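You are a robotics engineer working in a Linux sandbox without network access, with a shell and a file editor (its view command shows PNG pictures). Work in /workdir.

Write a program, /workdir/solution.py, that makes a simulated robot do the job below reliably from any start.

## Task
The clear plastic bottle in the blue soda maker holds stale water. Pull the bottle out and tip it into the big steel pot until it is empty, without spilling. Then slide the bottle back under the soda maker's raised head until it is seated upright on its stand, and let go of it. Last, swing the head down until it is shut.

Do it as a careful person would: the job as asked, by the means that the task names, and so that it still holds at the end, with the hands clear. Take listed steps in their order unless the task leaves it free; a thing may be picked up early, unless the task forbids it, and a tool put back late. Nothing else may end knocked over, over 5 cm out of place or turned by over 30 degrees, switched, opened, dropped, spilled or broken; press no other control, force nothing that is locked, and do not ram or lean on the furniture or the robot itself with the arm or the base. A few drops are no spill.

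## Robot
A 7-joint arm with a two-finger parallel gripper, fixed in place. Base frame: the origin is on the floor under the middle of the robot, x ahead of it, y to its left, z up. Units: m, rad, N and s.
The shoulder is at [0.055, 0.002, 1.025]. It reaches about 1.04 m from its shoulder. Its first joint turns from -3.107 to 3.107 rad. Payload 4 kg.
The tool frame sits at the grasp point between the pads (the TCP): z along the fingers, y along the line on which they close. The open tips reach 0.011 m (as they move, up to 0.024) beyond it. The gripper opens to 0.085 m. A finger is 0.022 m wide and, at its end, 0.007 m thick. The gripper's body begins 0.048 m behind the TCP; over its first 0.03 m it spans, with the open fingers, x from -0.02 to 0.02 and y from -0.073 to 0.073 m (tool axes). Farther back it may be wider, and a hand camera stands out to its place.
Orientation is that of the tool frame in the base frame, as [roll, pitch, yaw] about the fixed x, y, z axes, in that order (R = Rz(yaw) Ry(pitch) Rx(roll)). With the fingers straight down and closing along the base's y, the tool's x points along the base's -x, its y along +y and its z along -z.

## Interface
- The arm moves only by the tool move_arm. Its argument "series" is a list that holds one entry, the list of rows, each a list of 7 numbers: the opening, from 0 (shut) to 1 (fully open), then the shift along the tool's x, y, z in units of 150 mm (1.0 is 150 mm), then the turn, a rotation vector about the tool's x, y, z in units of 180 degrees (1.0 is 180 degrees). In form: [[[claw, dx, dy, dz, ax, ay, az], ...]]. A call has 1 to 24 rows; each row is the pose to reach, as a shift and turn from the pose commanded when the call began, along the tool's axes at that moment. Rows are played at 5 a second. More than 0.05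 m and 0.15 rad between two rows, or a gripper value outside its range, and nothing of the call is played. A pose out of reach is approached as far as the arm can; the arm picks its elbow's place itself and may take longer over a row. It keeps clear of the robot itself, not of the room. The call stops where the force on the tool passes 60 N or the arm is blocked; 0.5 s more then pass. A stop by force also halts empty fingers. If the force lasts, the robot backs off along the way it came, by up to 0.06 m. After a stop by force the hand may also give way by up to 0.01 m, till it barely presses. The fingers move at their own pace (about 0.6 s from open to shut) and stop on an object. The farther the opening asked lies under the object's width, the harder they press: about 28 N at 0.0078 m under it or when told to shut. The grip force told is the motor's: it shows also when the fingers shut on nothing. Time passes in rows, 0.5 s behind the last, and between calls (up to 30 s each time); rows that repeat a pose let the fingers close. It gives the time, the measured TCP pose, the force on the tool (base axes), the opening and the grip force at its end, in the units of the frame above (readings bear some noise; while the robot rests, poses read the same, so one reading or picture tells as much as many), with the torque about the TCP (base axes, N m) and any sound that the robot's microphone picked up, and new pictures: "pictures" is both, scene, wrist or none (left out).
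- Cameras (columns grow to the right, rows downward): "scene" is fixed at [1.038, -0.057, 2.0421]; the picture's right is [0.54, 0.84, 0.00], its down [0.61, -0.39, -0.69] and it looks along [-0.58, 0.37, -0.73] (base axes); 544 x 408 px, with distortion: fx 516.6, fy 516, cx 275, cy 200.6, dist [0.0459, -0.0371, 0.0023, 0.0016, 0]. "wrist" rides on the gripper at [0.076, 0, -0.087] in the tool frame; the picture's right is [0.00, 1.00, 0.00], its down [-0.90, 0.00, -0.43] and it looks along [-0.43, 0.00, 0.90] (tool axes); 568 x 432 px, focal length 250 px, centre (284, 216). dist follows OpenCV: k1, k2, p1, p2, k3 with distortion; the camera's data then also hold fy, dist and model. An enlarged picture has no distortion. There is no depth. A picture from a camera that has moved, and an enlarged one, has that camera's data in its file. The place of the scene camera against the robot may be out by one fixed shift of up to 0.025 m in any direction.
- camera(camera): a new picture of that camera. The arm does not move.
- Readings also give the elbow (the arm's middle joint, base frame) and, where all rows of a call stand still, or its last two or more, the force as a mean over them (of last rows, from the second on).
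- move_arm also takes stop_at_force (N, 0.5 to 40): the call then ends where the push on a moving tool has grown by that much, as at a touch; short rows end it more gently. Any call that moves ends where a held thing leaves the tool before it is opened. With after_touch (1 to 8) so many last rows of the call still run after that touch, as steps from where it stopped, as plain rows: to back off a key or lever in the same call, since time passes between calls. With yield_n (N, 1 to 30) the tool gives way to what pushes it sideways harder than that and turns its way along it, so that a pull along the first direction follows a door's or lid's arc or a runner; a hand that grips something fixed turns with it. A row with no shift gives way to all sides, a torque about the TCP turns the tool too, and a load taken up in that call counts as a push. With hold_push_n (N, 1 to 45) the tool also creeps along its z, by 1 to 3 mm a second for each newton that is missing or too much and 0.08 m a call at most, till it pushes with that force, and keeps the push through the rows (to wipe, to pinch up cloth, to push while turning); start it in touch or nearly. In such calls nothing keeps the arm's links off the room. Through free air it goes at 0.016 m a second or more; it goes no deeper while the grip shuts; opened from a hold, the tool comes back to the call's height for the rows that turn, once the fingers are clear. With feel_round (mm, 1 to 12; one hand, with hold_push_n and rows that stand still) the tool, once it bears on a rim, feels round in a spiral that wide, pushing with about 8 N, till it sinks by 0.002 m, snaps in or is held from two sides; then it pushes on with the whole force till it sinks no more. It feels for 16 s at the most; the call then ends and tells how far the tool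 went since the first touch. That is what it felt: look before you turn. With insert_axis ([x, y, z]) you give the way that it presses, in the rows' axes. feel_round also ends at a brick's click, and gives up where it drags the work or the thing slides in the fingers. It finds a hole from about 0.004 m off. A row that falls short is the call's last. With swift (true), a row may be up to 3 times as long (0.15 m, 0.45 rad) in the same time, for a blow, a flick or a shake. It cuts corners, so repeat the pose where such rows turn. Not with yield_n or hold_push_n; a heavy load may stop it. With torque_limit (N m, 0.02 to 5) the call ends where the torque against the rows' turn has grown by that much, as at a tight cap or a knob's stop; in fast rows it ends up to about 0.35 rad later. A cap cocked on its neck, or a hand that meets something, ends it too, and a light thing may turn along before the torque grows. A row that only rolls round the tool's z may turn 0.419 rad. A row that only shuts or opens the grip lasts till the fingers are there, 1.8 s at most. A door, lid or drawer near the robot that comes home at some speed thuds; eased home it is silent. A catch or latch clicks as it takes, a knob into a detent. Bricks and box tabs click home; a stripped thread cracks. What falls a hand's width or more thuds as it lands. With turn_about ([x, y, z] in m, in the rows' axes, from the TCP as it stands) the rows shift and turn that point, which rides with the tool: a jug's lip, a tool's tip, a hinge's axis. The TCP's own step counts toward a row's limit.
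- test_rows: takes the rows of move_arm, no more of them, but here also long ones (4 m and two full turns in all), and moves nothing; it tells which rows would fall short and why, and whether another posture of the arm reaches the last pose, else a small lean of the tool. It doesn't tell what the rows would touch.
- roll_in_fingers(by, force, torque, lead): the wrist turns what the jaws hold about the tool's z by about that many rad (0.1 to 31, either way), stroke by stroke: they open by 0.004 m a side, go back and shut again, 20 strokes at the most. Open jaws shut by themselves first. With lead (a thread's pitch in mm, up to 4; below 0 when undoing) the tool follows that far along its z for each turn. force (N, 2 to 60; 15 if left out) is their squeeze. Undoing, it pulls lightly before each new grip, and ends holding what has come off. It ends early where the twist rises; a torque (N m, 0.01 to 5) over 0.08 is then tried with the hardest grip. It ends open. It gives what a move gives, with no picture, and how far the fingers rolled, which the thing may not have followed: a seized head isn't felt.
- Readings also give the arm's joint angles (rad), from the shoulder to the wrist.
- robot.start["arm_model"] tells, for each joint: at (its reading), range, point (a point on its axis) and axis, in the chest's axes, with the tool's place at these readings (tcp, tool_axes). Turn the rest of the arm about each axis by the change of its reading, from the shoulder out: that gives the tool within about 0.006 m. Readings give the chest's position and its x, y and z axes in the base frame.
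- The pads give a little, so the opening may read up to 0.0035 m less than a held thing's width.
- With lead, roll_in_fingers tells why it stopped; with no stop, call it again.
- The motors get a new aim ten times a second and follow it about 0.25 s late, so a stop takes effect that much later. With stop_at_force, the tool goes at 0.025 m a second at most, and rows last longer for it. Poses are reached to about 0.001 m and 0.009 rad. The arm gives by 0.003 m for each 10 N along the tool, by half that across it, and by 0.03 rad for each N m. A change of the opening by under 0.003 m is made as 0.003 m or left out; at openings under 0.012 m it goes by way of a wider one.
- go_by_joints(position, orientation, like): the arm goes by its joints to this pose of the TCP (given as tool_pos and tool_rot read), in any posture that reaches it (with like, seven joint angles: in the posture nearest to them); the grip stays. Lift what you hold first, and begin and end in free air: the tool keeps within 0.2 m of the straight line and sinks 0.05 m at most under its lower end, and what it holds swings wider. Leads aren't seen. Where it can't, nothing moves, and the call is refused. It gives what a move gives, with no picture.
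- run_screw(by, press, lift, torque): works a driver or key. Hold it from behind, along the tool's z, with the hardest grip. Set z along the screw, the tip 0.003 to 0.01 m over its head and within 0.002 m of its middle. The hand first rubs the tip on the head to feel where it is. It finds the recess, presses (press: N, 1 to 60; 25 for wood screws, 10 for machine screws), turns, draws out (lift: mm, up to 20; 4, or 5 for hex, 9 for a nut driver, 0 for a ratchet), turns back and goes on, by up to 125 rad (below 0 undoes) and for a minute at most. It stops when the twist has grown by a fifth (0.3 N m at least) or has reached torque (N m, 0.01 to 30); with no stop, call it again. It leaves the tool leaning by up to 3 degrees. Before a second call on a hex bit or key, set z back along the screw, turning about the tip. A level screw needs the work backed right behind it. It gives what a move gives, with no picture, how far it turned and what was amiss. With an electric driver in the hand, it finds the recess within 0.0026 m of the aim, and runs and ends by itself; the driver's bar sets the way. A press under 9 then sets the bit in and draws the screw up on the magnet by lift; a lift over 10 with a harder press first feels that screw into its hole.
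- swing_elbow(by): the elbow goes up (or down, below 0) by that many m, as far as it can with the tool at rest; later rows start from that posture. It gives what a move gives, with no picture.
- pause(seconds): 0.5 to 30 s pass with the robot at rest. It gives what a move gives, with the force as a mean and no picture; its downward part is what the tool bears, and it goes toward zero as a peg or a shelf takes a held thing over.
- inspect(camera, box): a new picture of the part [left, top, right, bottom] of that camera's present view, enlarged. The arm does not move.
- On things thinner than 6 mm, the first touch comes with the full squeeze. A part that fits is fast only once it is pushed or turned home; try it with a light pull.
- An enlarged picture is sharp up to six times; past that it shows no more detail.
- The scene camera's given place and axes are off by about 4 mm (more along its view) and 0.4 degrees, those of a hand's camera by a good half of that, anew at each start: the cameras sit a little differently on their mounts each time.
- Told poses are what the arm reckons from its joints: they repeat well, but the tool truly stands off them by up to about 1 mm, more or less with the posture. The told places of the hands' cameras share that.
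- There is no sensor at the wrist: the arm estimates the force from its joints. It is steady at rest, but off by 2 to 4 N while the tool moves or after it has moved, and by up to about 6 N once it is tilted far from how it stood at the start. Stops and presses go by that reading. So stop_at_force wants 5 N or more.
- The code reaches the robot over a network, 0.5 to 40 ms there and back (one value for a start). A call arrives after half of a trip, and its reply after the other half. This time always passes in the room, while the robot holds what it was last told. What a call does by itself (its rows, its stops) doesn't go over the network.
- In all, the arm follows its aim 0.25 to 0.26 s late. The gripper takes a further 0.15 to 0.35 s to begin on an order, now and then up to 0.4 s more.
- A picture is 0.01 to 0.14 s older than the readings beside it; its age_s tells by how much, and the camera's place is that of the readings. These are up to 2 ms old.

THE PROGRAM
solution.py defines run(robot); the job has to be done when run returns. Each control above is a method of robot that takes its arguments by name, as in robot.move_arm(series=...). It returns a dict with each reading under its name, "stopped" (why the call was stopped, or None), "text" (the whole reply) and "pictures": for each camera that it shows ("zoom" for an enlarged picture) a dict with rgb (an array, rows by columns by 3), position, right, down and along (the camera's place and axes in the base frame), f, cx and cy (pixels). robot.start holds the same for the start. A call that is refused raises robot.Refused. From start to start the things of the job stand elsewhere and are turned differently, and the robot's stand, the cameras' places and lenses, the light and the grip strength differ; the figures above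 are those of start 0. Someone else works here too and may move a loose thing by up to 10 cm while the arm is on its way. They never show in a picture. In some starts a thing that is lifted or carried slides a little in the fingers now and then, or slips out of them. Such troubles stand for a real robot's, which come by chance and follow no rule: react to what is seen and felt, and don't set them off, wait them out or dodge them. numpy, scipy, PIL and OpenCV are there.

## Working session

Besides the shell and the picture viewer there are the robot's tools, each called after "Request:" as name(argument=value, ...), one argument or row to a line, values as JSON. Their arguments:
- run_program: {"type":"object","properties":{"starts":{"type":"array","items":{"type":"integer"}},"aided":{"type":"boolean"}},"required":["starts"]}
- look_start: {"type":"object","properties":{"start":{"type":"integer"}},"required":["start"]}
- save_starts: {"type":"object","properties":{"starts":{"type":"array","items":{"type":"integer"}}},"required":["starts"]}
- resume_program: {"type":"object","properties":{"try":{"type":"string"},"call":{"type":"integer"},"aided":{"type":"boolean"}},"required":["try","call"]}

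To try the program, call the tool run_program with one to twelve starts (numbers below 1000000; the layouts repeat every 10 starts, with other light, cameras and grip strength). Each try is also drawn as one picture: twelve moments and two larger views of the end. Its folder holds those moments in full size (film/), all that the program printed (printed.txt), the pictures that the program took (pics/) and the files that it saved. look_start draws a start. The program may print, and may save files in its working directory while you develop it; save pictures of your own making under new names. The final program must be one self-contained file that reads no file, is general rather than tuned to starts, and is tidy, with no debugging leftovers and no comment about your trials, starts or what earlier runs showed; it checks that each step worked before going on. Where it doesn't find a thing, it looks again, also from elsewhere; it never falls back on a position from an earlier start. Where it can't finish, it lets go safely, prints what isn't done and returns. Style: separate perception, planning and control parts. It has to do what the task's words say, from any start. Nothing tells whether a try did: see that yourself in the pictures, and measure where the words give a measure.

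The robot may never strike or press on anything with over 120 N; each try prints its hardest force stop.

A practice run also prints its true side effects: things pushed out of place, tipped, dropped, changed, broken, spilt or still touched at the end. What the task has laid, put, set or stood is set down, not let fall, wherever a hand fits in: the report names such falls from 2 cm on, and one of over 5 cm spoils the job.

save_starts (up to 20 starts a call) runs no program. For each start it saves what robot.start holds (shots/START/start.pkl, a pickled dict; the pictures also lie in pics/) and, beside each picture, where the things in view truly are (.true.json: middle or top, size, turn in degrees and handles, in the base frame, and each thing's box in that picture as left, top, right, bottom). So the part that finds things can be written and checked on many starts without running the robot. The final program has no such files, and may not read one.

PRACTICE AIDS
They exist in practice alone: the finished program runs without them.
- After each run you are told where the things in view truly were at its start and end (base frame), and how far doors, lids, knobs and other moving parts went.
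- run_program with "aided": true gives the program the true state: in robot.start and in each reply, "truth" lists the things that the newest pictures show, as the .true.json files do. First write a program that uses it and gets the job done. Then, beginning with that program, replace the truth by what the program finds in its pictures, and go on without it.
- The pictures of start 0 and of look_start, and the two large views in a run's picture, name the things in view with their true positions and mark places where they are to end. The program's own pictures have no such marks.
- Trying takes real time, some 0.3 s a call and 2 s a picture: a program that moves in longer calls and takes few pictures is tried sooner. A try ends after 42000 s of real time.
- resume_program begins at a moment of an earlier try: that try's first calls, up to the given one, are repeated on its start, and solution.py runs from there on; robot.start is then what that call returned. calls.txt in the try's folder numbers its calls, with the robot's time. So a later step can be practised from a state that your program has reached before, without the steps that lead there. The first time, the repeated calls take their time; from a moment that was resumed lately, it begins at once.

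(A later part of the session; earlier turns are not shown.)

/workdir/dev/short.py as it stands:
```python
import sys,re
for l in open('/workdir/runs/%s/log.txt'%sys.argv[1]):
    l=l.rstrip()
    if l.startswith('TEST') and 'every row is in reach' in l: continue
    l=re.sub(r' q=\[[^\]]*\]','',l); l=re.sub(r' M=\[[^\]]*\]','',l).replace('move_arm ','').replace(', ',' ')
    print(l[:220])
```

Request:
run_program(
  starts=[32,42,52,36,46,30,33,34,35,37],
)

```text
start 32: the program ran to its end; ended at 103 s after 61 calls; force stops 0; side effects: none; picture: runs/009_start32/film.png
truly, at the start (base frame, m): soda bottle middle [0.62, 0.086, 1.025], turned 0.0 degrees; steel pot middle [0.345, 0.044, 0.975], turned 168.0 degrees; soda maker stand top [0.62, 0.086, 0.915], turned 0.0 degrees; soda maker head middle [0.682, 0.086, 1.313], turned to 49.8 degrees (shut 0.0, open 50.0); jug rinser star middle [0.39, -0.15, 0.923], slid to -0.0 (shut 0.0, open 0.007); blender jug middle [0.65, -0.145, 1.153], turned -90.0 degrees; blender lid middle [0.65, -0.12, 1.262], turned -90.0 degrees; orange half middle [0.37, 0.33, 0.926]; soda maker middle [0.663, 0.086, 1.065], turned -90.0 degrees; blender middle [0.65, -0.12, 0.975], turned -90.0 degrees; lemon half middle [0.47, 0.33, 0.923]; citrus board middle [0.42, 0.33, 0.906], turned -90.0 degrees; water glass middle [0.62, 0.316, 0.94], turned 0.0 degrees; napkin drawer middle [0.381, 0.0, 0.705], slid to 0.0 (shut 0.0, open 0.37)
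truly, at the end (base frame, m): soda bottle middle [0.623, 0.088, 1.025], turned 5.0 degrees; steel pot middle [0.345, 0.044, 0.975], turned 168.0 degrees; soda maker stand top [0.62, 0.086, 0.915], turned 0.0 degrees; soda maker head middle [0.654, 0.086, 1.237], turned to -0.0 degrees (shut 0.0, open 50.0); soda maker gas button middle [0.62, 0.086, 1.273], slid to -0.0 (shut 0.0, open 0.003); blender lid middle [0.65, -0.12, 1.262], turned -90.0 degrees; bean dispenser lever middle [0.716, 0.3, 1.271], turned to -0.0 degrees (shut 0.0, open 40.0); blender jug middle [0.65, -0.145, 1.153], turned -90.0 degrees; soda maker middle [0.662, 0.086, 1.065], turned -90.0 degrees; blender speed dial middle [0.557, -0.12, 0.985], turned to 0.0 degrees (shut 0.0, open 120.0); blender middle [0.65, -0.12, 0.975], turned -90.0 degrees
truly, parts that move: soda maker head turns from 0 (shut) to 50 (open) degrees: 49.8 at the start, -0 to 50 on the way, -0 at the end; jug rinser star slides from 0 (shut) to 7 (open) mm: -0 at the start, -0 to -0 on the way, -0 at the end; napkin drawer slides from 0 (shut) to 370 (open) mm: 0 at the start, 0 to 0 on the way, 0 at the end; bean dispenser lever turns from 0 (shut) to 40 (open) degrees: -0 at the start, -0 to -0 on the way, -0 at the end; blender speed dial turns from 0 (shut) to 120 (open) degrees: 0 at the start, 0 to 0 on the way, 0 at the end; blender drive turns from 0 (shut) to 180 (open) degrees: -0 at the start, -0 to -0 on the way, -0 at the end; citrus press lever turns from 0 (shut) to 70 (open) degrees: 70 at the start, 70 to 70 on the way, 70 at the end; soda maker gas button slides from 0 (shut) to 3 (open) mm: -0 at the start, -0 to -0 on the way, -0 at the end
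Done.

start 42: the program ran to its end; ended at 126 s after 81 calls; force stops 0; side effects: none; picture: runs/009_start42/film.png
truly, at the start (base frame, m): soda bottle middle [0.62, 0.086, 1.025], turned 0.0 degrees; steel pot middle [0.345, 0.044, 0.975], turned 168.0 degrees; soda maker stand top [0.62, 0.086, 0.915], turned 0.0 degrees; soda maker head middle [0.682, 0.086, 1.313], turned to 49.8 degrees (shut 0.0, open 50.0); jug rinser star middle [0.39, -0.15, 0.923], slid to -0.0 (shut 0.0, open 0.007); blender speed dial middle [0.557, -0.12, 0.985], turned to 0.0 degrees (shut 0.0, open 120.0); blender jug middle [0.65, -0.145, 1.153], turned -90.0 degrees; blender lid middle [0.65, -0.12, 1.262], turned -90.0 degrees; orange half middle [0.37, 0.33, 0.926]; soda maker middle [0.663, 0.086, 1.065], turned -90.0 degrees; blender middle [0.65, -0.12, 0.975], turned -90.0 degrees; lemon half middle [0.47, 0.33, 0.923]; citrus board middle [0.42, 0.33, 0.906], turned -90.0 degrees; soda maker gas button middle [0.688, 0.086, 1.362], slid to -0.0 (shut 0.0, open 0.003); water glass middle [0.62, 0.316, 0.94], turned 0.0 degrees; napkin drawer middle [0.381, 0.0, 0.705], slid to 0.0 (shut 0.0, open 0.37)
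truly, at the end (base frame, m): soda bottle middle [0.622, 0.086, 1.025], turned 11.0 degrees; steel pot middle [0.345, 0.044, 0.975], turned 168.0 degrees; soda maker stand top [0.62, 0.086, 0.915], turned 0.0 degrees; soda maker head middle [0.654, 0.086, 1.237], turned to -0.0 degrees (shut 0.0, open 50.0); soda maker gas button middle [0.62, 0.086, 1.273], slid to -0.0 (shut 0.0, open 0.003); blender lid middle [0.65, -0.12, 1.262], turned -90.0 degrees; bean dispenser lever middle [0.716, 0.3, 1.271], turned to -0.0 degrees (shut 0.0, open 40.0); blender jug middle [0.65, -0.145, 1.153], turned -90.0 degrees; soda maker middle [0.662, 0.086, 1.065], turned -90.0 degrees; blender speed dial middle [0.557, -0.12, 0.985], turned to 0.0 degrees (shut 0.0, open 120.0); blender middle [0.65, -0.12, 0.975], turned -90.0 degrees
truly, parts that move: soda maker head turns from 0 (shut) to 50 (open) degrees: 49.8 at the start, -0 to 49.8 on the way, -0 at the end; jug rinser star slides from 0 (shut) to 7 (open) mm: -0 at the start, -0 to -0 on the way, -0 at the end; blender speed dial turns from 0 (shut) to 120 (open) degrees: 0 at the start, 0 to 0 on the way, 0 at the end; soda maker gas button slides from 0 (shut) to 3 (open) mm: -0 at the start, -0 to -0 on the way, -0 at the end; napkin drawer slides from 0 (shut) to 370 (open) mm: 0 at the start, 0 to 0 on the way, 0 at the end; bean dispenser lever turns from 0 (shut) to 40 (open) degrees: -0 at the start, -0 to -0 on the way, -0 at the end; blender drive turns from 0 (shut) to 180 (open) degrees: -0 at the start, -0 to -0 on the way, -0 at the end
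The bottle has slipped in the fingers.
Done.

start 52: the program ran to its end; ended at 123 s after 78 calls; force stops 0; side effects: none; picture: runs/009_start52/film.png
truly, at the start (base frame, m): soda bottle middle [0.62, 0.086, 1.025], turned 0.0 degrees; steel pot middle [0.345, 0.044, 0.975], turned 168.0 degrees; soda maker stand top [0.62, 0.086, 0.915], turned 0.0 degrees; soda maker head middle [0.682, 0.086, 1.313], turned to 49.8 degrees (shut 0.0, open 50.0); jug rinser star middle [0.39, -0.15, 0.923], slid to -0.0 (shut 0.0, open 0.007); blender speed dial middle [0.557, -0.12, 0.985], turned to 0.0 degrees (shut 0.0, open 120.0); blender jug middle [0.65, -0.145, 1.153], turned -90.0 degrees; blender lid middle [0.65, -0.12, 1.262], turned -90.0 degrees; orange half middle [0.37, 0.33, 0.926]; soda maker middle [0.663, 0.086, 1.065], turned -90.0 degrees; blender middle [0.65, -0.12, 0.975], turned -90.0 degrees; lemon half middle [0.47, 0.33, 0.923]; citrus board middle [0.42, 0.33, 0.906], turned -90.0 degrees; soda maker gas button middle [0.688, 0.086, 1.362], slid to -0.0 (shut 0.0, open 0.003); water glass middle [0.62, 0.316, 0.94], turned 0.0 degrees; napkin drawer middle [0.381, 0.0, 0.705], slid to 0.0 (shut 0.0, open 0.37)
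truly, at the end (base frame, m): soda bottle middle [0.621, 0.087, 1.025], turned 9.0 degrees; steel pot middle [0.345, 0.044, 0.975], turned 168.0 degrees; soda maker stand top [0.62, 0.086, 0.915], turned 0.0 degrees; soda maker head middle [0.654, 0.086, 1.237], turned to -0.0 degrees (shut 0.0, open 50.0); soda maker gas button middle [0.62, 0.086, 1.273], slid to -0.0 (shut 0.0, open 0.003); blender lid middle [0.65, -0.12, 1.262], turned -90.0 degrees; bean dispenser lever middle [0.716, 0.3, 1.271], turned to -0.0 degrees (shut 0.0, open 40.0); blender jug middle [0.65, -0.145, 1.153], turned -90.0 degrees; soda maker middle [0.662, 0.086, 1.065], turned -90.0 degrees; blender speed dial middle [0.557, -0.12, 0.985], turned to 0.0 degrees (shut 0.0, open 120.0)
truly, parts that move: soda maker head turns from 0 (shut) to 50 (open) degrees: 49.8 at the start, -0 to 50 on the way, -0 at the end; jug rinser star slides from 0 (shut) to 7 (open) mm: -0 at the start, -0 to -0 on the way, -0 at the end; blender speed dial turns from 0 (shut) to 120 (open) degrees: 0 at the start, 0 to 0 on the way, 0 at the end; soda maker gas button slides from 0 (shut) to 3 (open) mm: -0 at the start, -0 to -0 on the way, -0 at the end; napkin drawer slides from 0 (shut) to 370 (open) mm: 0 at the start, 0 to 0 on the way, 0 at the end; bean dispenser lever turns from 0 (shut) to 40 (open) degrees: -0 at the start, -0 to -0 on the way, -0 at the end; blender drive turns from 0 (shut) to 180 (open) degrees: -0 at the start, -0 to -0 on the way, -0 at the end; citrus press lever turns from 0 (shut) to 70 (open) degrees: 70 at the start, 70 to 70 on the way, 70 at the end
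Done.

start 36: the program ran to its end; ended at 100 s after 61 calls; force stops 0; side effects: none; picture: runs/009_start36/film.png
truly, at the start (base frame, m): soda bottle middle [0.62, 0.072, 1.025], turned 0.0 degrees; steel pot middle [0.367, 0.023, 0.975], turned -179.0 degrees; soda maker stand top [0.62, 0.072, 0.915], turned 0.0 degrees; soda maker head middle [0.682, 0.072, 1.313], turned to 49.8 degrees (shut 0.0, open 50.0); orange half middle [0.37, 0.23, 0.926]; lemon half middle [0.47, 0.23, 0.923]; citrus board middle [0.42, 0.23, 0.906], turned -90.0 degrees; blender speed dial middle [0.557, -0.22, 0.985], turned to 0.0 degrees (shut 0.0, open 120.0); jug rinser star middle [0.39, -0.25, 0.923], slid to -0.0 (shut 0.0, open 0.007); soda maker middle [0.663, 0.072, 1.065], turned -90.0 degrees; blender jug middle [0.65, -0.245, 1.153], turned -90.0 degrees; soda maker gas button middle [0.688, 0.072, 1.362], slid to -0.0 (shut 0.0, open 0.003); blender lid middle [0.65, -0.22, 1.262], turned -90.0 degrees; blender middle [0.65, -0.22, 0.975], turned -90.0 degrees; bean dispenser lever middle [0.716, 0.2, 1.271], turned to -0.0 degrees (shut 0.0, open 40.0); water glass middle [0.62, 0.302, 0.94], turned 0.0 degrees
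truly, at the end (base frame, m): soda bottle middle [0.62, 0.074, 1.025], turned 4.0 degrees; steel pot middle [0.367, 0.023, 0.975], turned -179.0 degrees; soda maker stand top [0.62, 0.073, 0.915], turned 0.0 degrees; soda maker head middle [0.653, 0.072, 1.237], turned to -0.0 degrees (shut 0.0, open 50.0); soda maker gas button middle [0.62, 0.073, 1.273], slid to -0.0 (shut 0.0, open 0.003); bean dispenser lever middle [0.716, 0.2, 1.271], turned to -0.0 degrees (shut 0.0, open 40.0); blender lid middle [0.65, -0.22, 1.262], turned -90.0 degrees; soda maker middle [0.662, 0.072, 1.065], turned -90.0 degrees; citrus press lever middle [0.588, 0.45, 1.287], turned to 70.0 degrees (shut 0.0, open 70.0); blender jug middle [0.65, -0.245, 1.153], turned -90.0 degrees; lemon half middle [0.47, 0.23, 0.923]; orange half middle [0.37, 0.23, 0.926]; citrus board middle [0.42, 0.23, 0.906], turned -90.0 degrees
truly, parts that move: soda maker head turns from 0 (shut) to 50 (open) degrees: 49.8 at the start, -0 to 49.9 on the way, -0 at the end; blender speed dial turns from 0 (shut) to 120 (open) degrees: 0 at the start, 0 to 0 on the way, 0 at the end; jug rinser star slides from 0 (shut) to 7 (open) mm: -0 at the start, -0 to -0 on the way, -0 at the end; soda maker gas button slides from 0 (shut) to 3 (open) mm: -0 at the start, -0 to -0 on the way, -0 at the end; bean dispenser lever turns from 0 (shut) to 40 (open) degrees: -0 at the start, -0 to -0 on the way, -0 at the end; blender drive turns from 0 (shut) to 180 (open) degrees: -0 at the start, -0 to -0 on the way, -0 at the end; citrus press lever turns from 0 (shut) to 70 (open) degrees: 70 at the start, 70 to 70 on the way, 70 at the end
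Done.

start 46: the program ran to its end; ended at 102 s after 61 calls; force stops 0; side effects: none; picture: runs/009_start46/film.png
truly, at the start (base frame, m): soda bottle middle [0.62, 0.072, 1.025], turned 0.0 degrees; steel pot middle [0.367, 0.023, 0.975], turned -179.0 degrees; soda maker stand top [0.62, 0.072, 0.915], turned 0.0 degrees; soda maker head middle [0.682, 0.072, 1.313], turned to 49.8 degrees (shut 0.0, open 50.0); orange half middle [0.37, 0.23, 0.926]; lemon half middle [0.47, 0.23, 0.923]; citrus board middle [0.42, 0.23, 0.906], turned -90.0 degrees; blender speed dial middle [0.557, -0.22, 0.985], turned to 0.0 degrees (shut 0.0, open 120.0); jug rinser star middle [0.39, -0.25, 0.923], slid to -0.0 (shut 0.0, open 0.007); soda maker middle [0.663, 0.072, 1.065], turned -90.0 degrees; blender jug middle [0.65, -0.245, 1.153], turned -90.0 degrees; soda maker gas button middle [0.688, 0.072, 1.362], slid to -0.0 (shut 0.0, open 0.003); blender lid middle [0.65, -0.22, 1.262], turned -90.0 degrees; blender middle [0.65, -0.22, 0.975], turned -90.0 degrees; bean dispenser lever middle [0.716, 0.2, 1.271], turned to -0.0 degrees (shut 0.0, open 40.0); water glass middle [0.62, 0.302, 0.94], turned 0.0 degrees
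truly, at the end (base frame, m): soda bottle middle [0.621, 0.075, 1.025], turned 6.0 degrees; steel pot middle [0.367, 0.023, 0.975], turned -179.0 degrees; soda maker stand top [0.62, 0.072, 0.915], turned 0.0 degrees; soda maker head middle [0.654, 0.072, 1.237], turned to -0.0 degrees (shut 0.0, open 50.0); soda maker gas button middle [0.62, 0.072, 1.273], slid to -0.0 (shut 0.0, open 0.003); bean dispenser lever middle [0.716, 0.2, 1.271], turned to -0.0 degrees (shut 0.0, open 40.0); blender lid middle [0.65, -0.22, 1.262], turned -90.0 degrees; soda maker middle [0.662, 0.072, 1.065], turned -90.0 degrees; citrus press lever middle [0.588, 0.45, 1.287], turned to 70.0 degrees (shut 0.0, open 70.0); blender jug middle [0.65, -0.245, 1.153], turned -90.0 degrees; lemon half middle [0.47, 0.23, 0.923]; orange half middle [0.37, 0.23, 0.926]; citrus board middle [0.42, 0.23, 0.906], turned -90.0 degrees
truly, parts that move: soda maker head turns from 0 (shut) to 50 (open) degrees: 49.8 at the start, -0 to 49.8 on the way, -0 at the end; blender speed dial turns from 0 (shut) to 120 (open) degrees: 0 at the start, 0 to 0 on the way, 0 at the end; jug rinser star slides from 0 (shut) to 7 (open) mm: -0 at the start, -0 to -0 on the way, -0 at the end; soda maker gas button slides from 0 (shut) to 3 (open) mm: -0 at the start, -0 to -0 on the way, -0 at the end; bean dispenser lever turns from 0 (shut) to 40 (open) degrees: -0 at the start, -0 to -0 on the way, -0 at the end; blender drive turns from 0 (shut) to 180 (open) degrees: -0 at the start, -0 to -0 on the way, -0 at the end; citrus press lever turns from 0 (shut) to 70 (open) degrees: 70 at the start, 70 to 70 on the way, 70 at the end
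Done.

start 30: the program ran to its end; ended at 117 s after 61 calls; force stops 0; side effects: none; picture: runs/009_start30/film.png
truly, at the start (base frame, m): soda bottle middle [0.661, 0.407, 1.025], turned 45.0 degrees; steel pot middle [0.495, 0.156, 0.975], turned 57.0 degrees; soda maker head middle [0.705, 0.45, 1.313], turned to 49.8 degrees (shut 0.0, open 50.0); jug rinser star middle [0.665, 0.028, 0.923], slid to -0.0 (shut 0.0, open 0.007); orange half middle [0.311, 0.354, 0.926]; blender speed dial middle [0.762, 0.168, 0.985], turned to 0.0 degrees (shut 0.0, open 120.0)
truly, at the end (base frame, m): soda bottle middle [0.662, 0.408, 1.025], turned 45.0 degrees; steel pot middle [0.495, 0.156, 0.975], turned 56.0 degrees; soda maker stand top [0.661, 0.406, 0.915], turned 45.0 degrees; soda maker head middle [0.685, 0.43, 1.237], turned to -0.0 degrees (shut 0.0, open 50.0); soda maker gas button middle [0.661, 0.406, 1.273], slid to -0.0 (shut 0.0, open 0.003); bean dispenser lever middle [0.577, 0.577, 1.271], turned to -0.0 degrees (shut 0.0, open 40.0); blender lid middle [0.827, 0.233, 1.262], turned -45.0 degrees; blender jug middle [0.845, 0.216, 1.153], turned -45.0 degrees; soda maker middle [0.691, 0.436, 1.065], turned -45.0 degrees; blender speed dial middle [0.762, 0.168, 0.985], turned to 0.0 degrees (shut 0.0, open 120.0); citrus press lever middle [0.31, 0.663, 1.287], turned to 70.0 degrees (shut 0.0, open 70.0)
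truly, parts that move: soda maker head turns from 0 (shut) to 50 (open) degrees: 49.8 at the start, -0 to 49.9 on the way, -0 at the end; jug rinser star slides from 0 (shut) to 7 (open) mm: -0 at the start, -0 to -0 on the way, -0 at the end; blender speed dial turns from 0 (shut) to 120 (open) degrees: 0 at the start, 0 to 0 on the way, 0 at the end; citrus press lever turns from 0 (shut) to 70 (open) degrees: 70 at the start, 70 to 70 on the way, 70 at the end; bean dispenser lever turns from 0 (shut) to 40 (open) degrees: -0 at the start, -0 to -0 on the way, -0 at the end; soda maker gas button slides from 0 (shut) to 3 (open) mm: -0 at the start, -0 to -0 on the way, -0 at the end; blender drive turns from 0 (shut) to 180 (open) degrees: -0 at the start, -0 to -0 on the way, -0 at the end
Done.

start 33: the program ran to its end; ended at 123 s after 75 calls; force stops 0; side effects: none; picture: runs/009_start33/film.png
truly, at the start (base frame, m): soda bottle middle [0.674, 0.12, 1.025], turned 0.0 degrees; steel pot middle [0.454, 0.081, 0.975], turned 98.0 degrees; soda maker stand top [0.674, 0.12, 0.915], turned 0.0 degrees; soda maker head middle [0.736, 0.12, 1.313], turned to 49.8 degrees (shut 0.0, open 50.0); soda maker middle [0.717, 0.12, 1.065], turned -90.0 degrees; blender speed dial middle [0.657, -0.12, 0.985], turned to 0.0 degrees (shut 0.0, open 120.0); jug rinser star middle [0.49, -0.15, 0.923], slid to -0.0 (shut 0.0, open 0.007); orange half middle [0.47, 0.33, 0.926]; blender jug middle [0.75, -0.145, 1.153], turned -90.0 degrees; lemon half middle [0.57, 0.33, 0.923]; citrus board middle [0.52, 0.33, 0.906], turned -90.0 degrees; soda maker gas button middle [0.742, 0.12, 1.362], slid to -0.0 (shut 0.0, open 0.003); blender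 lid middle [0.75, -0.12, 1.262], turned -90.0 degrees; blender middle [0.75, -0.12, 0.975], turned -90.0 degrees; water glass middle [0.674, 0.35, 0.94], turned 0.0 degrees; bean dispenser lever middle [0.816, 0.3, 1.271], turned to -0.0 degrees (shut 0.0, open 40.0)
truly, at the end (base frame, m): soda bottle middle [0.674, 0.122, 1.025], turned -5.0 degrees; steel pot middle [0.454, 0.081, 0.975], turned 98.0 degrees; soda maker stand top [0.674, 0.12, 0.915], turned 0.0 degrees; soda maker head middle [0.708, 0.12, 1.237], turned to -0.0 degrees (shut 0.0, open 50.0); soda maker gas button middle [0.674, 0.12, 1.273], slid to -0.0 (shut 0.0, open 0.003); blender lid middle [0.75, -0.12, 1.262], turned -90.0 degrees; bean dispenser lever middle [0.816, 0.3, 1.271], turned to -0.0 degrees (shut 0.0, open 40.0); soda maker middle [0.716, 0.12, 1.065], turned -90.0 degrees; blender jug middle [0.75, -0.145, 1.153], turned -90.0 degrees; blender drive middle [0.75, -0.12, 1.046], turned to -0.0 degrees (shut 0.0, open 180.0); blender speed dial middle [0.657, -0.12, 0.985], turned to 0.0 degrees (shut 0.0, open 120.0); orange half middle [0.47, 0.33, 0.926]
truly, parts that move: soda maker head turns from 0 (shut) to 50 (open) degrees: 49.8 at the start, -0 to 49.8 on the way, -0 at the end; blender speed dial turns from 0 (shut) to 120 (open) degrees: 0 at the start, 0 to 0 on the way, 0 at the end; jug rinser star slides from 0 (shut) to 7 (open) mm: -0 at the start, -0 to -0 on the way, -0 at the end; soda maker gas button slides from 0 (shut) to 3 (open) mm: -0 at the start, -0 to -0 on the way, -0 at the end; bean dispenser lever turns from 0 (shut) to 40 (open) degrees: -0 at the start, -0 to -0 on the way, -0 at the end; blender drive turns from 0 (shut) to 180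 (open) degrees: -0 at the start, -0 to -0 on the way, -0 at the end
Done.

start 34: the program ran to its end; ended at 162 s after 117 calls; force stops 0; side effects: none; picture: runs/009_start34/film.png
truly, at the start (base frame, m): soda bottle middle [0.606, 0.351, 1.025], turned 45.0 degrees; steel pot middle [0.489, 0.154, 0.975], turned -39.0 degrees; soda maker stand top [0.606, 0.351, 0.915], turned 45.0 degrees; soda maker head middle [0.65, 0.395, 1.313], turned to 49.8 degrees (shut 0.0, open 50.0); jug rinser star middle [0.665, 0.028, 0.923], slid to -0.0 (shut 0.0, open 0.007); orange half middle [0.311, 0.354, 0.926]
truly, at the end (base frame, m): soda bottle middle [0.605, 0.348, 1.025], turned 40.0 degrees; steel pot middle [0.489, 0.154, 0.975], turned -39.0 degrees; soda maker stand top [0.606, 0.351, 0.915], turned 45.0 degrees; soda maker head middle [0.63, 0.375, 1.237], turned to -0.0 degrees (shut 0.0, open 50.0); soda maker gas button middle [0.606, 0.351, 1.273], slid to -0.0 (shut 0.0, open 0.003); blender lid middle [0.827, 0.233, 1.262], turned -45.0 degrees; bean dispenser lever middle [0.577, 0.577, 1.271], turned to -0.0 degrees (shut 0.0, open 40.0); soda maker middle [0.636, 0.381, 1.065], turned -45.0 degrees; blender jug middle [0.845, 0.216, 1.153], turned -45.0 degrees; blender drive middle [0.827, 0.233, 1.046], turned to -0.0 degrees (shut 0.0, open 180.0); blender speed dial middle [0.762, 0.168, 0.985], turned to 0.0 degrees (shut 0.0, open 120.0)
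truly, parts that move: soda maker head turns from 0 (shut) to 50 (open) degrees: 49.8 at the start, -0 to 49.8 on the way, -0 at the end; jug rinser star slides from 0 (shut) to 7 (open) mm: -0 at the start, -0 to -0 on the way, -0 at the end; soda maker gas button slides from 0 (shut) to 3 (open) mm: -0 at the start, -0 to -0 on the way, -0 at the end; bean dispenser lever turns from 0 (shut) to 40 (open) degrees: -0 at the start, -0 to -0 on the way, -0 at the end; blender speed dial turns from 0 (shut) to 120 (open) degrees: 0 at the start, 0 to 0 on the way, 0 at the end; blender drive turns from 0 (shut) to 180 (open) degrees: -0 at the start, -0 to -0 on the way, -0 at the end
The bottle has slipped in the fingers.
The bottle has slipped in the fingers.
Done.

start 35: the program ran to its end; ended at 101 s after 61 calls; force stops 0; side effects: none; picture: runs/009_start35/film.png
truly, at the start (base frame, m): soda bottle middle [0.62, 0.255, 1.025], turned 0.0 degrees; steel pot middle [0.389, 0.189, 0.975], turned 66.0 degrees; soda maker stand top [0.62, 0.255, 0.915], turned 0.0 degrees; soda maker head middle [0.682, 0.255, 1.313], turned to 49.8 degrees (shut 0.0, open 50.0); jug rinser star middle [0.39, -0.05, 0.923], slid to -0.0 (shut 0.0, open 0.007); blender speed dial middle [0.557, -0.02, 0.985], turned to 0.0 degrees (shut 0.0, open 120.0); blender jug middle [0.65, -0.045, 1.153], turned -90.0 degrees; blender lid middle [0.65, -0.02, 1.262], turned -90.0 degrees; blender middle [0.65, -0.02, 0.975], turned -90.0 degrees; napkin drawer middle [0.381, 0.1, 0.705], slid to 0.0 (shut 0.0, open 0.37)
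truly, at the end (base frame, m): soda bottle middle [0.62, 0.258, 1.025], turned 0.0 degrees; steel pot middle [0.389, 0.189, 0.975], turned 66.0 degrees; soda maker stand top [0.62, 0.256, 0.915], turned -1.0 degrees; soda maker head middle [0.653, 0.256, 1.237], turned to -0.0 degrees (shut 0.0, open 50.0); soda maker gas button middle [0.62, 0.256, 1.273], slid to -0.0 (shut 0.0, open 0.003); bean dispenser lever middle [0.716, 0.4, 1.271], turned to -0.0 degrees (shut 0.0, open 40.0); blender lid middle [0.65, -0.02, 1.262], turned -90.0 degrees; soda maker middle [0.662, 0.256, 1.065], turned -91.0 degrees; blender jug middle [0.65, -0.045, 1.153], turned -90.0 degrees; citrus press lever middle [0.588, 0.65, 1.287], turned to 70.0 degrees (shut 0.0, open 70.0); lemon half middle [0.47, 0.43, 0.923]; orange half middle [0.37, 0.43, 0.926]; blender speed dial middle [0.557, -0.02, 0.985], turned to 0.0 degrees (shut 0.0, open 120.0)
truly, parts that move: soda maker head turns from 0 (shut) to 50 (open) degrees: 49.8 at the start, -0 to 49.9 on the way, -0 at the end; jug rinser star slides from 0 (shut) to 7 (open) mm: -0 at the start, -0 to -0 on the way, -0 at the end; blender speed dial turns from 0 (shut) to 120 (open) degrees: 0 at the start, 0 to 0 on the way, 0 at the end; napkin drawer slides from 0 (shut) to 370 (open) mm: 0 at the start, 0 to 0 on the way, 0 at the end; soda maker gas button slides from 0 (shut) to 3 (open) mm: -0 at the start, -0 to -0 on the way, -0 at the end; bean dispenser lever turns from 0 (shut) to 40 (open) degrees: -0 at the start, -0 to -0 on the way, -0 at the end; blender drive turns from 0 (shut) to 180 (open) degrees: -0 at the start, -0 to -0 on the way, -0 at the end; citrus press lever turns from 0 (shut) to 70 (open)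 degrees: 70 at the start, 70 to 70 on the way, 70 at the end
Done.

start 37: the program ran to its end; ended at 108 s after 61 calls; force stops 0; side effects: none; picture: runs/009_start37/film.png
truly, at the start (base frame, m): soda bottle middle [0.675, 0.279, 1.025], turned 45.0 degrees; steel pot middle [0.555, 0.09, 0.975], turned 73.0 degrees; soda maker head middle [0.719, 0.323, 1.313], turned to 49.8 degrees (shut 0.0, open 50.0); orange half middle [0.382, 0.283, 0.926]; jug rinser star middle [0.735, -0.042, 0.923], slid to -0.0 (shut 0.0, open 0.007); citrus board middle [0.417, 0.318, 0.906], turned -45.0 degrees
truly, at the end (base frame, m): soda bottle middle [0.677, 0.278, 1.025], turned 37.0 degrees; steel pot middle [0.555, 0.09, 0.975], turned 73.0 degrees; soda maker stand top [0.675, 0.279, 0.915], turned 45.0 degrees; soda maker head middle [0.699, 0.303, 1.237], turned to -0.0 degrees (shut 0.0, open 50.0); soda maker gas button middle [0.675, 0.279, 1.273], slid to -0.0 (shut 0.0, open 0.003); blender lid middle [0.898, 0.163, 1.262], turned -45.0 degrees; bean dispenser lever middle [0.648, 0.506, 1.271], turned to -0.0 degrees (shut 0.0, open 40.0); soda maker middle [0.705, 0.309, 1.065], turned -45.0 degrees; blender jug middle [0.916, 0.145, 1.153], turned -45.0 degrees; blender drive middle [0.898, 0.163, 1.046], turned to -0.0 degrees (shut 0.0, open 180.0); blender speed dial middle [0.832, 0.097, 0.985], turned to 0.0 degrees (shut 0.0, open 120.0); orange half middle [0.382, 0.283, 0.926]
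truly, parts that move: soda maker head turns from 0 (shut) to 50 (open) degrees: 49.8 at the start, -0 to 49.8 on the way, -0 at the end; jug rinser star slides from 0 (shut) to 7 (open) mm: -0 at the start, -0 to -0 on the way, -0 at the end; soda maker gas button slides from 0 (shut) to 3 (open) mm: -0 at the start, -0 to -0 on the way, -0 at the end; bean dispenser lever turns from 0 (shut) to 40 (open) degrees: -0 at the start, -0 to -0 on the way, -0 at the end; blender speed dial turns from 0 (shut) to 120 (open) degrees: 0 at the start, 0 to 0 on the way, 0 at the end; blender drive turns from 0 (shut) to 180 (open) degrees: -0 at the start, -0 to -0 on the way, -0 at the end; citrus press lever turns from 0 (shut) to 70 (open) degrees: 70 at the start, 70 to 70 on the way, 70 at the end
Done.
```

```bash
cd /workdir; python dev/short.py 009_start34 | cut -c1-110 | sed -n '16,200p' | grep -v 'refine_maker\|examine-bottle\|swing-down\|find_pot' | head -90; echo; python dev/short.py 009_start30 | cut -c1-110 | grep -v FIT | head -32; python - <<'E'
import json,glob
for f in glob.glob('/workdir/shots/0/pics/*.true.json'):
    d=json.load(open(f)); d=d if isinstance(d,list) else d.get('things',d)
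    print([t for t in d if 'pot' in t['name']])
E
```

```text
   FIT find_water [0.6059 0.351 0.9505] 0.0 0.59
18 take-bottle t=23.2 p=[0.607 0.3504 1.124] F=[-0.8 1.3 1.1] w=0.0851 g=0
19 take-bottle t=25.2 p=[0.6067 0.3507 1.1239] F=[-0.17 2.02 1.45] w=0.0385 g=37
20 take-bottle t=26.7 p=[0.6058 0.3514 1.1413] F=[0.6 1.9 -3.3] w=0.0377 g=38
   FIT find_slip [0.011 -0.0005 -0.0035] -0.3 0.19
   FIT find_slip [-0.008 0.0 0.0035] 1.0 0.66
   FIT find_slip [0.0115 -0.0005 -0.0035] 1.3 0.19
   FIT find_slip [-0.008 0.0 0.0035] 1.0 0.66
23 set-down t=28.1 p=[0.6055 0.3495 1.162] F=[0.8 3.3 -1.7] w=0.0377 g=38
24 set-down t=32.4 p=[0.6055 0.3501 1.1401] F=[1.6 1.5 1.6] w=0.0377 g=38 !! stopped in row 19: the force on t
   FIT find_slip [0.0075 -0.002 -0.0035] 2.8 0.21
   FIT find_slip [-0.007 0.0 0.0025] 0.0 0.65
26 set-down t=34.1 p=[0.6054 0.3503 1.1397] F=[1.07 1.69 1.36] w=0.0851 g=0
   FIT find_bottle [0.6041 0.3488 0.9165] 0.0 0.76
   FIT find_water [0.6041 0.3488 0.95] 0.0 0.65
   FIT find_bottle [0.6036 0.3488 0.916] 0.0 0.74
   FIT find_water [0.6036 0.3488 0.9505] 0.0 0.64
37 take-bottle t=43.2 p=[0.6045 0.3488 1.1237] F=[0.4 2.0 1.4] w=0.0851 g=0
38 take-bottle t=44.7 p=[0.6041 0.3486 1.1236] F=[0.82 2.51 1.28] w=0.0377 g=38
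39 take-bottle t=46.2 p=[0.6037 0.3487 1.1436] F=[1.7 3.0 3.2] w=0.0377 g=37
   FIT find_slip [0.0115 -0.001 -0.0005] 3.5 0.18
   FIT find_slip [-0.011 0.0 0.0045] 1.0 0.67
   FIT find_slip [0.0115 0.0 -0.0035] 2.8 0.2
   FIT find_slip [-0.0115 0.0 0.005] 1.0 0.68
42 set-down t=47.6 p=[0.6054 0.3511 1.1624] F=[-0.3 2.0 -2.9] w=0.0377 g=38
43 set-down t=51.4 p=[0.6058 0.3503 1.1438] F=[0.5 2.5 1.8] w=0.0377 g=38 !! stopped in row 16: the force on t
   FIT find_slip [0.0095 -0.001 -0.0035] 3.5 0.18
   FIT find_slip [-0.0105 0.0 0.004] -0.0 0.68
45 set-down t=53.4 p=[0.6057 0.3506 1.1441] F=[0.9 2.05 1.87] w=0.0851 g=0
   FIT find_bottle [0.6048 0.3488 0.918] 0.0 0.73
   FIT find_water [0.6048 0.3488 0.952] 0.0 0.63
   FIT find_bottle [0.6038 0.3488 0.919] 0.0 0.76
   FIT find_water [0.6038 0.3488 0.953] 0.0 0.63
56 take-bottle t=62.4 p=[0.6039 0.3496 1.126] F=[2.1 2.7 1.1] w=0.0851 g=0
57 take-bottle t=64.0 p=[0.6039 0.3494 1.1266] F=[1.24 2.79 2.18] w=0.0385 g=38
58 take-bottle t=65.3 p=[0.6035 0.3491 1.1443] F=[0.8 2.7 -2.7] w=0.0385 g=38
   FIT find_slip [0.01 0.0005 0.0025] -2.5 0.6
   FIT find_slip [0.008 0.0 0.004] 1.0 0.59
60 make-trip t=68.6 p=[0.5123 0.3544 1.3016] F=[1.6 2.6 -2.4] w=0.0385 g=38
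63 empty-bottle t=72.2 p=[0.4675 0.1265 1.3016] F=[2.5 2.6 -2.5] w=0.0385 g=37
   FIT find_slip [0.011 0.0005 -0.0005] -0.3 0.62
   FIT find_slip [0.012 0.0 -0.0015] -1.0 0.61
65 tip t=76.8 p=[0.4683 0.1274 1.2335] F=[0.5 2.2 0.2] w=0.0385 g=38
67 tip t=78.8 p=[0.4682 0.1264 1.1717] F=[0.0 3.4 -1.3] w=0.0381 g=38
69 tip t=84.3 p=[0.4682 0.1264 1.1632] F=[0.6 3.6 -2.1] w=0.0381 g=38
70 tip t=89.7 p=[0.4686 0.1264 1.1618] F=[-1.4 2.8 0.3] w=0.0381 g=38
71 tip t=90.4 p=[0.4675 0.1273 1.163] F=[0.3 2.3 -0.3] w=0.0381 g=38
72 tip t=92.7 p=[0.4681 0.1265 1.1625] F=[1.2 2.8 0.3] w=0.0381 g=38
73 tip pause t=95.3 p=[0.4681 0.1265 1.1625] F=[1.27 2.76 0.29] w=0.0381 g=38
74 right-bottle t=100.8 p=[0.468 0.1266 1.2961] F=[1.7 3.3 -0.2] w=0.0377 g=38
75 right-bottle t=102.4 p=[0.4676 0.1267 1.2998] F=[1.5 2.8 -0.1] w=0.0377 g=38
77 carry-back t=107.6 p=[0.5138 0.358 1.1764] F=[1.7 2.1 0.5] w=0.0377 g=37
   FIT find_slip [0.0115 0.0005 -0.0025] 3.5 0.34
   FIT find_slip [0.0025 0.0 0.004] -4.0 0.54
79 set-down t=109.8 p=[0.6051 0.3499 1.1532] F=[0.1 3.7 -0.6] w=0.0377 g=38
80 set-down t=113.3 p=[0.6046 0.3499 1.1374] F=[1.7 2.3 2.0] w=0.0377 g=38 !! stopped in row 15: the force on 
   FIT find_slip [0.0105 -0.001 -0.0035] 3.5 0.18
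   FIT find_slip [-0.0015 0.0 -0.0005] -4.0 0.6
82 set-down t=114.9 p=[0.6043 0.3507 1.1374] F=[1.81 1.96 1.61] w=0.0851 g=0
   FIT find_bottle [0.5916 0.3508 0.916] 0.0 0.78
   FIT find_water [0.5916 0.3508 1.0495] 0.0 0.05
   FIT find_bottle [0.5916 0.3508 0.9155] 0.0 0.76
   FIT find_water [0.5916 0.3508 0.9565] 0.0 -0.0
93 take-bottle t=124.3 p=[0.5923 0.3497 1.1233] F=[1.4 2.0 0.9] w=0.0851 g=0
94 take-bottle t=126.6 p=[0.5918 0.3499 1.1239] F=[0.74 2.66 0.96] w=0.0377 g=38
95 take-bottle t=127.9 p=[0.592 0.3505 1.1418] F=[0.8 2.4 -0.8] w=0.0377 g=38
   FIT find_slip [0.01 0.0005 0.0035] -1.0 0.55
   FIT find_slip [0.01 0.0 0.0035] -1.0 0.54
97 set-down t=128.9 p=[0.6058 0.3507 1.1405] F=[0.9 2.0 -0.6] w=0.0377 g=37
98 set-down t=132.7 p=[0.6049 0.3496 1.124] F=[2.3 3.5 2.7] w=0.0377 g=38 !! stopped in row 16: the force on t
99 set-down t=134.2 p=[0.6056 0.3491 1.1241] F=[0.94 1.96 1.52] w=0.0851 g=0
   FIT find_bottle [0.6046 0.3484 0.916] 0.0 0.75
   FIT find_water [0.6046 0.3484 0.9505] 0.0 -0.03
104 shut-head t=140.8 p=[0.4714 0.2161 1.2363] F=[2.3 1.5 3.2] w=0.0851 g=0
106 shut-head t=144.7 p=[0.5582 0.3019 1.4473] F=[0.5 0.5 -0.7] w=0.0851 g=0
   FIT find_head_angle [0.6075 0.3528 0.916] 49.5 0.68
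   FIT find_head_angle [0.6065 0.3518 0.916] 0.5 0.68
116 shut-head t=162.1 p=[0.4935 0.2349 1.3215] F=[0.7 0.2 1.1] w=0.0340 g=0
   FIT find_bottle [0.6056 0.3484 0.916] 0.0 0.58

2 find-soda-maker t=1.4 p=[0.3544 -0.0007 1.2452] F=[-0.9 -0.9 0.0] w=0.0852 g=0
3 find-soda-maker go_by_joints t=11.4 p=[0.2761 0.247 1.3255] F=[-3.6 -1.1 -1.1] w=0.0852 g=0
7 survey t=14.5 p=[0.3303 0.1838 1.3246] F=[-5.6 0.2 1.1] w=0.0852 g=0
9 survey t=17.9 p=[0.566 0.3036 1.2225] F=[-4.8 -1.1 -0.3] w=0.0852 g=0
13 examine-bottle t=23.2 p=[0.5135 0.3802 1.2333] F=[-6.5 -0.3 1.1] w=0.0852 g=0
15 examine-bottle t=28.6 p=[0.5752 0.3922 1.1324] F=[-6.4 -1.1 0.3] w=0.0852 g=0
18 take-bottle t=31.7 p=[0.6613 0.4078 1.1224] F=[-6.7 -0.9 -0.3] w=0.0852 g=0
19 take-bottle t=33.7 p=[0.6614 0.4075 1.1224] F=[-6.87 -1.09 -0.36] w=0.0376 g=29
20 take-bottle t=35.3 p=[0.661 0.4067 1.1402] F=[-6.2 -1.0 -3.4] w=0.0376 g=29
22 make-trip t=39.0 p=[0.5704 0.3717 1.2983] F=[-5.3 0.1 -4.7] w=0.0376 g=29
25 empty-bottle t=42.8 p=[0.4759 0.1294 1.2972] F=[-4.6 2.1 -2.2] w=0.0376 g=29
27 tip t=47.3 p=[0.4751 0.1303 1.2318] F=[-4.6 0.4 0.5] w=0.0376 g=29
29 tip t=49.4 p=[0.4749 0.13 1.169] F=[-5.3 -0.6 0.4] w=0.0376 g=29
31 tip t=54.9 p=[0.4741 0.1304 1.1599] F=[-5.4 0.6 -0.6] w=0.0376 g=29
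32 tip t=60.4 p=[0.4753 0.1294 1.1596] F=[-5.1 -0.8 -0.4] w=0.0376 g=28
33 tip t=61.1 p=[0.4746 0.1302 1.1598] F=[-4.5 -1.0 0.1] w=0.0376 g=28
34 tip t=63.4 p=[0.4746 0.1293 1.1603] F=[-5.2 1.2 -0.3] w=0.0376 g=28
35 tip pause t=66.0 p=[0.4747 0.1293 1.1604] F=[-5.29 1.23 -0.36] w=0.0376 g=28
36 right-bottle t=72.0 p=[0.4745 0.1306 1.2745] F=[-4.4 0.0 -0.7] w=0.0376 g=28
37 right-bottle t=74.4 p=[0.4753 0.1297 1.2978] F=[-4.4 -0.3 0.8] w=0.0376 g=29
39 carry-back t=80.4 p=[0.5694 0.3726 1.1722] F=[-6.9 -1.2 1.1] w=0.0376 g=29
41 set-down t=82.7 p=[0.6611 0.4078 1.1402] F=[-8.0 -1.0 0.4] w=0.0376 g=28
42 set-down t=86.5 p=[0.6607 0.4074 1.1225] F=[-5.3 -0.1 3.0] w=0.0376 g=28 !! stopped in row 16: the force on
43 set-down t=88.3 p=[0.6601 0.4079 1.1227] F=[-5.57 -0.84 2.51] w=0.0852 g=0
44 examine-bottle t=90.2 p=[0.5774 0.3933 1.1321] F=[-6.4 -1.5 1.9] w=0.0852 g=0
46 examine-bottle t=92.2 p=[0.5133 0.3819 1.2338] F=[-4.9 -0.9 1.0] w=0.0852 g=0
48 shut-head t=95.3 p=[0.5261 0.2724 1.2338] F=[-3.7 -0.1 1.0] w=0.0852 g=0
50 shut-head t=99.9 p=[0.6139 0.3583 1.4464] F=[-4.8 -1.9 0.1] w=0.0852 g=0
52 swing-down t=101.6 p=[0.614 0.3583 1.4464] F=[-4.93 -1.76 0.05] w=0.0343 g=0
53 swing-down t=103.6 p=[0.6563 0.4036 1.4099] F=[-5.6 -1.3 1.0] w=0.0343 g=0
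54 swing-down t=105.1 p=[0.6563 0.403 1.4103] F=[-5.0 -1.39 0.74] w=0.0095 g=28
55 swing-down t=109.5 p=[0.6032 0.3488 1.2769] F=[-4.8 2.1 4.2] w=0.0095 g=29
[{'name': 'steel pot', 'centre': [0.495, 0.156, 0.975], 'size': [0.2, 0.2, 0.15], 'yaw': 57.0, 'tilt': 0, 'foot_top_z': [0.9, 1.05], 'box': [322, 180, 567, 391]}]
[{'name': 'steel pot', 'centre': [0.495, 0.156, 0.975], 'size': [0.2, 0.2, 0.15], 'yaw': 57.0, 'tilt': 0, 'foot_top_z': [0.9, 1.05], 'box': [170, 282, 266, 399]}]
```

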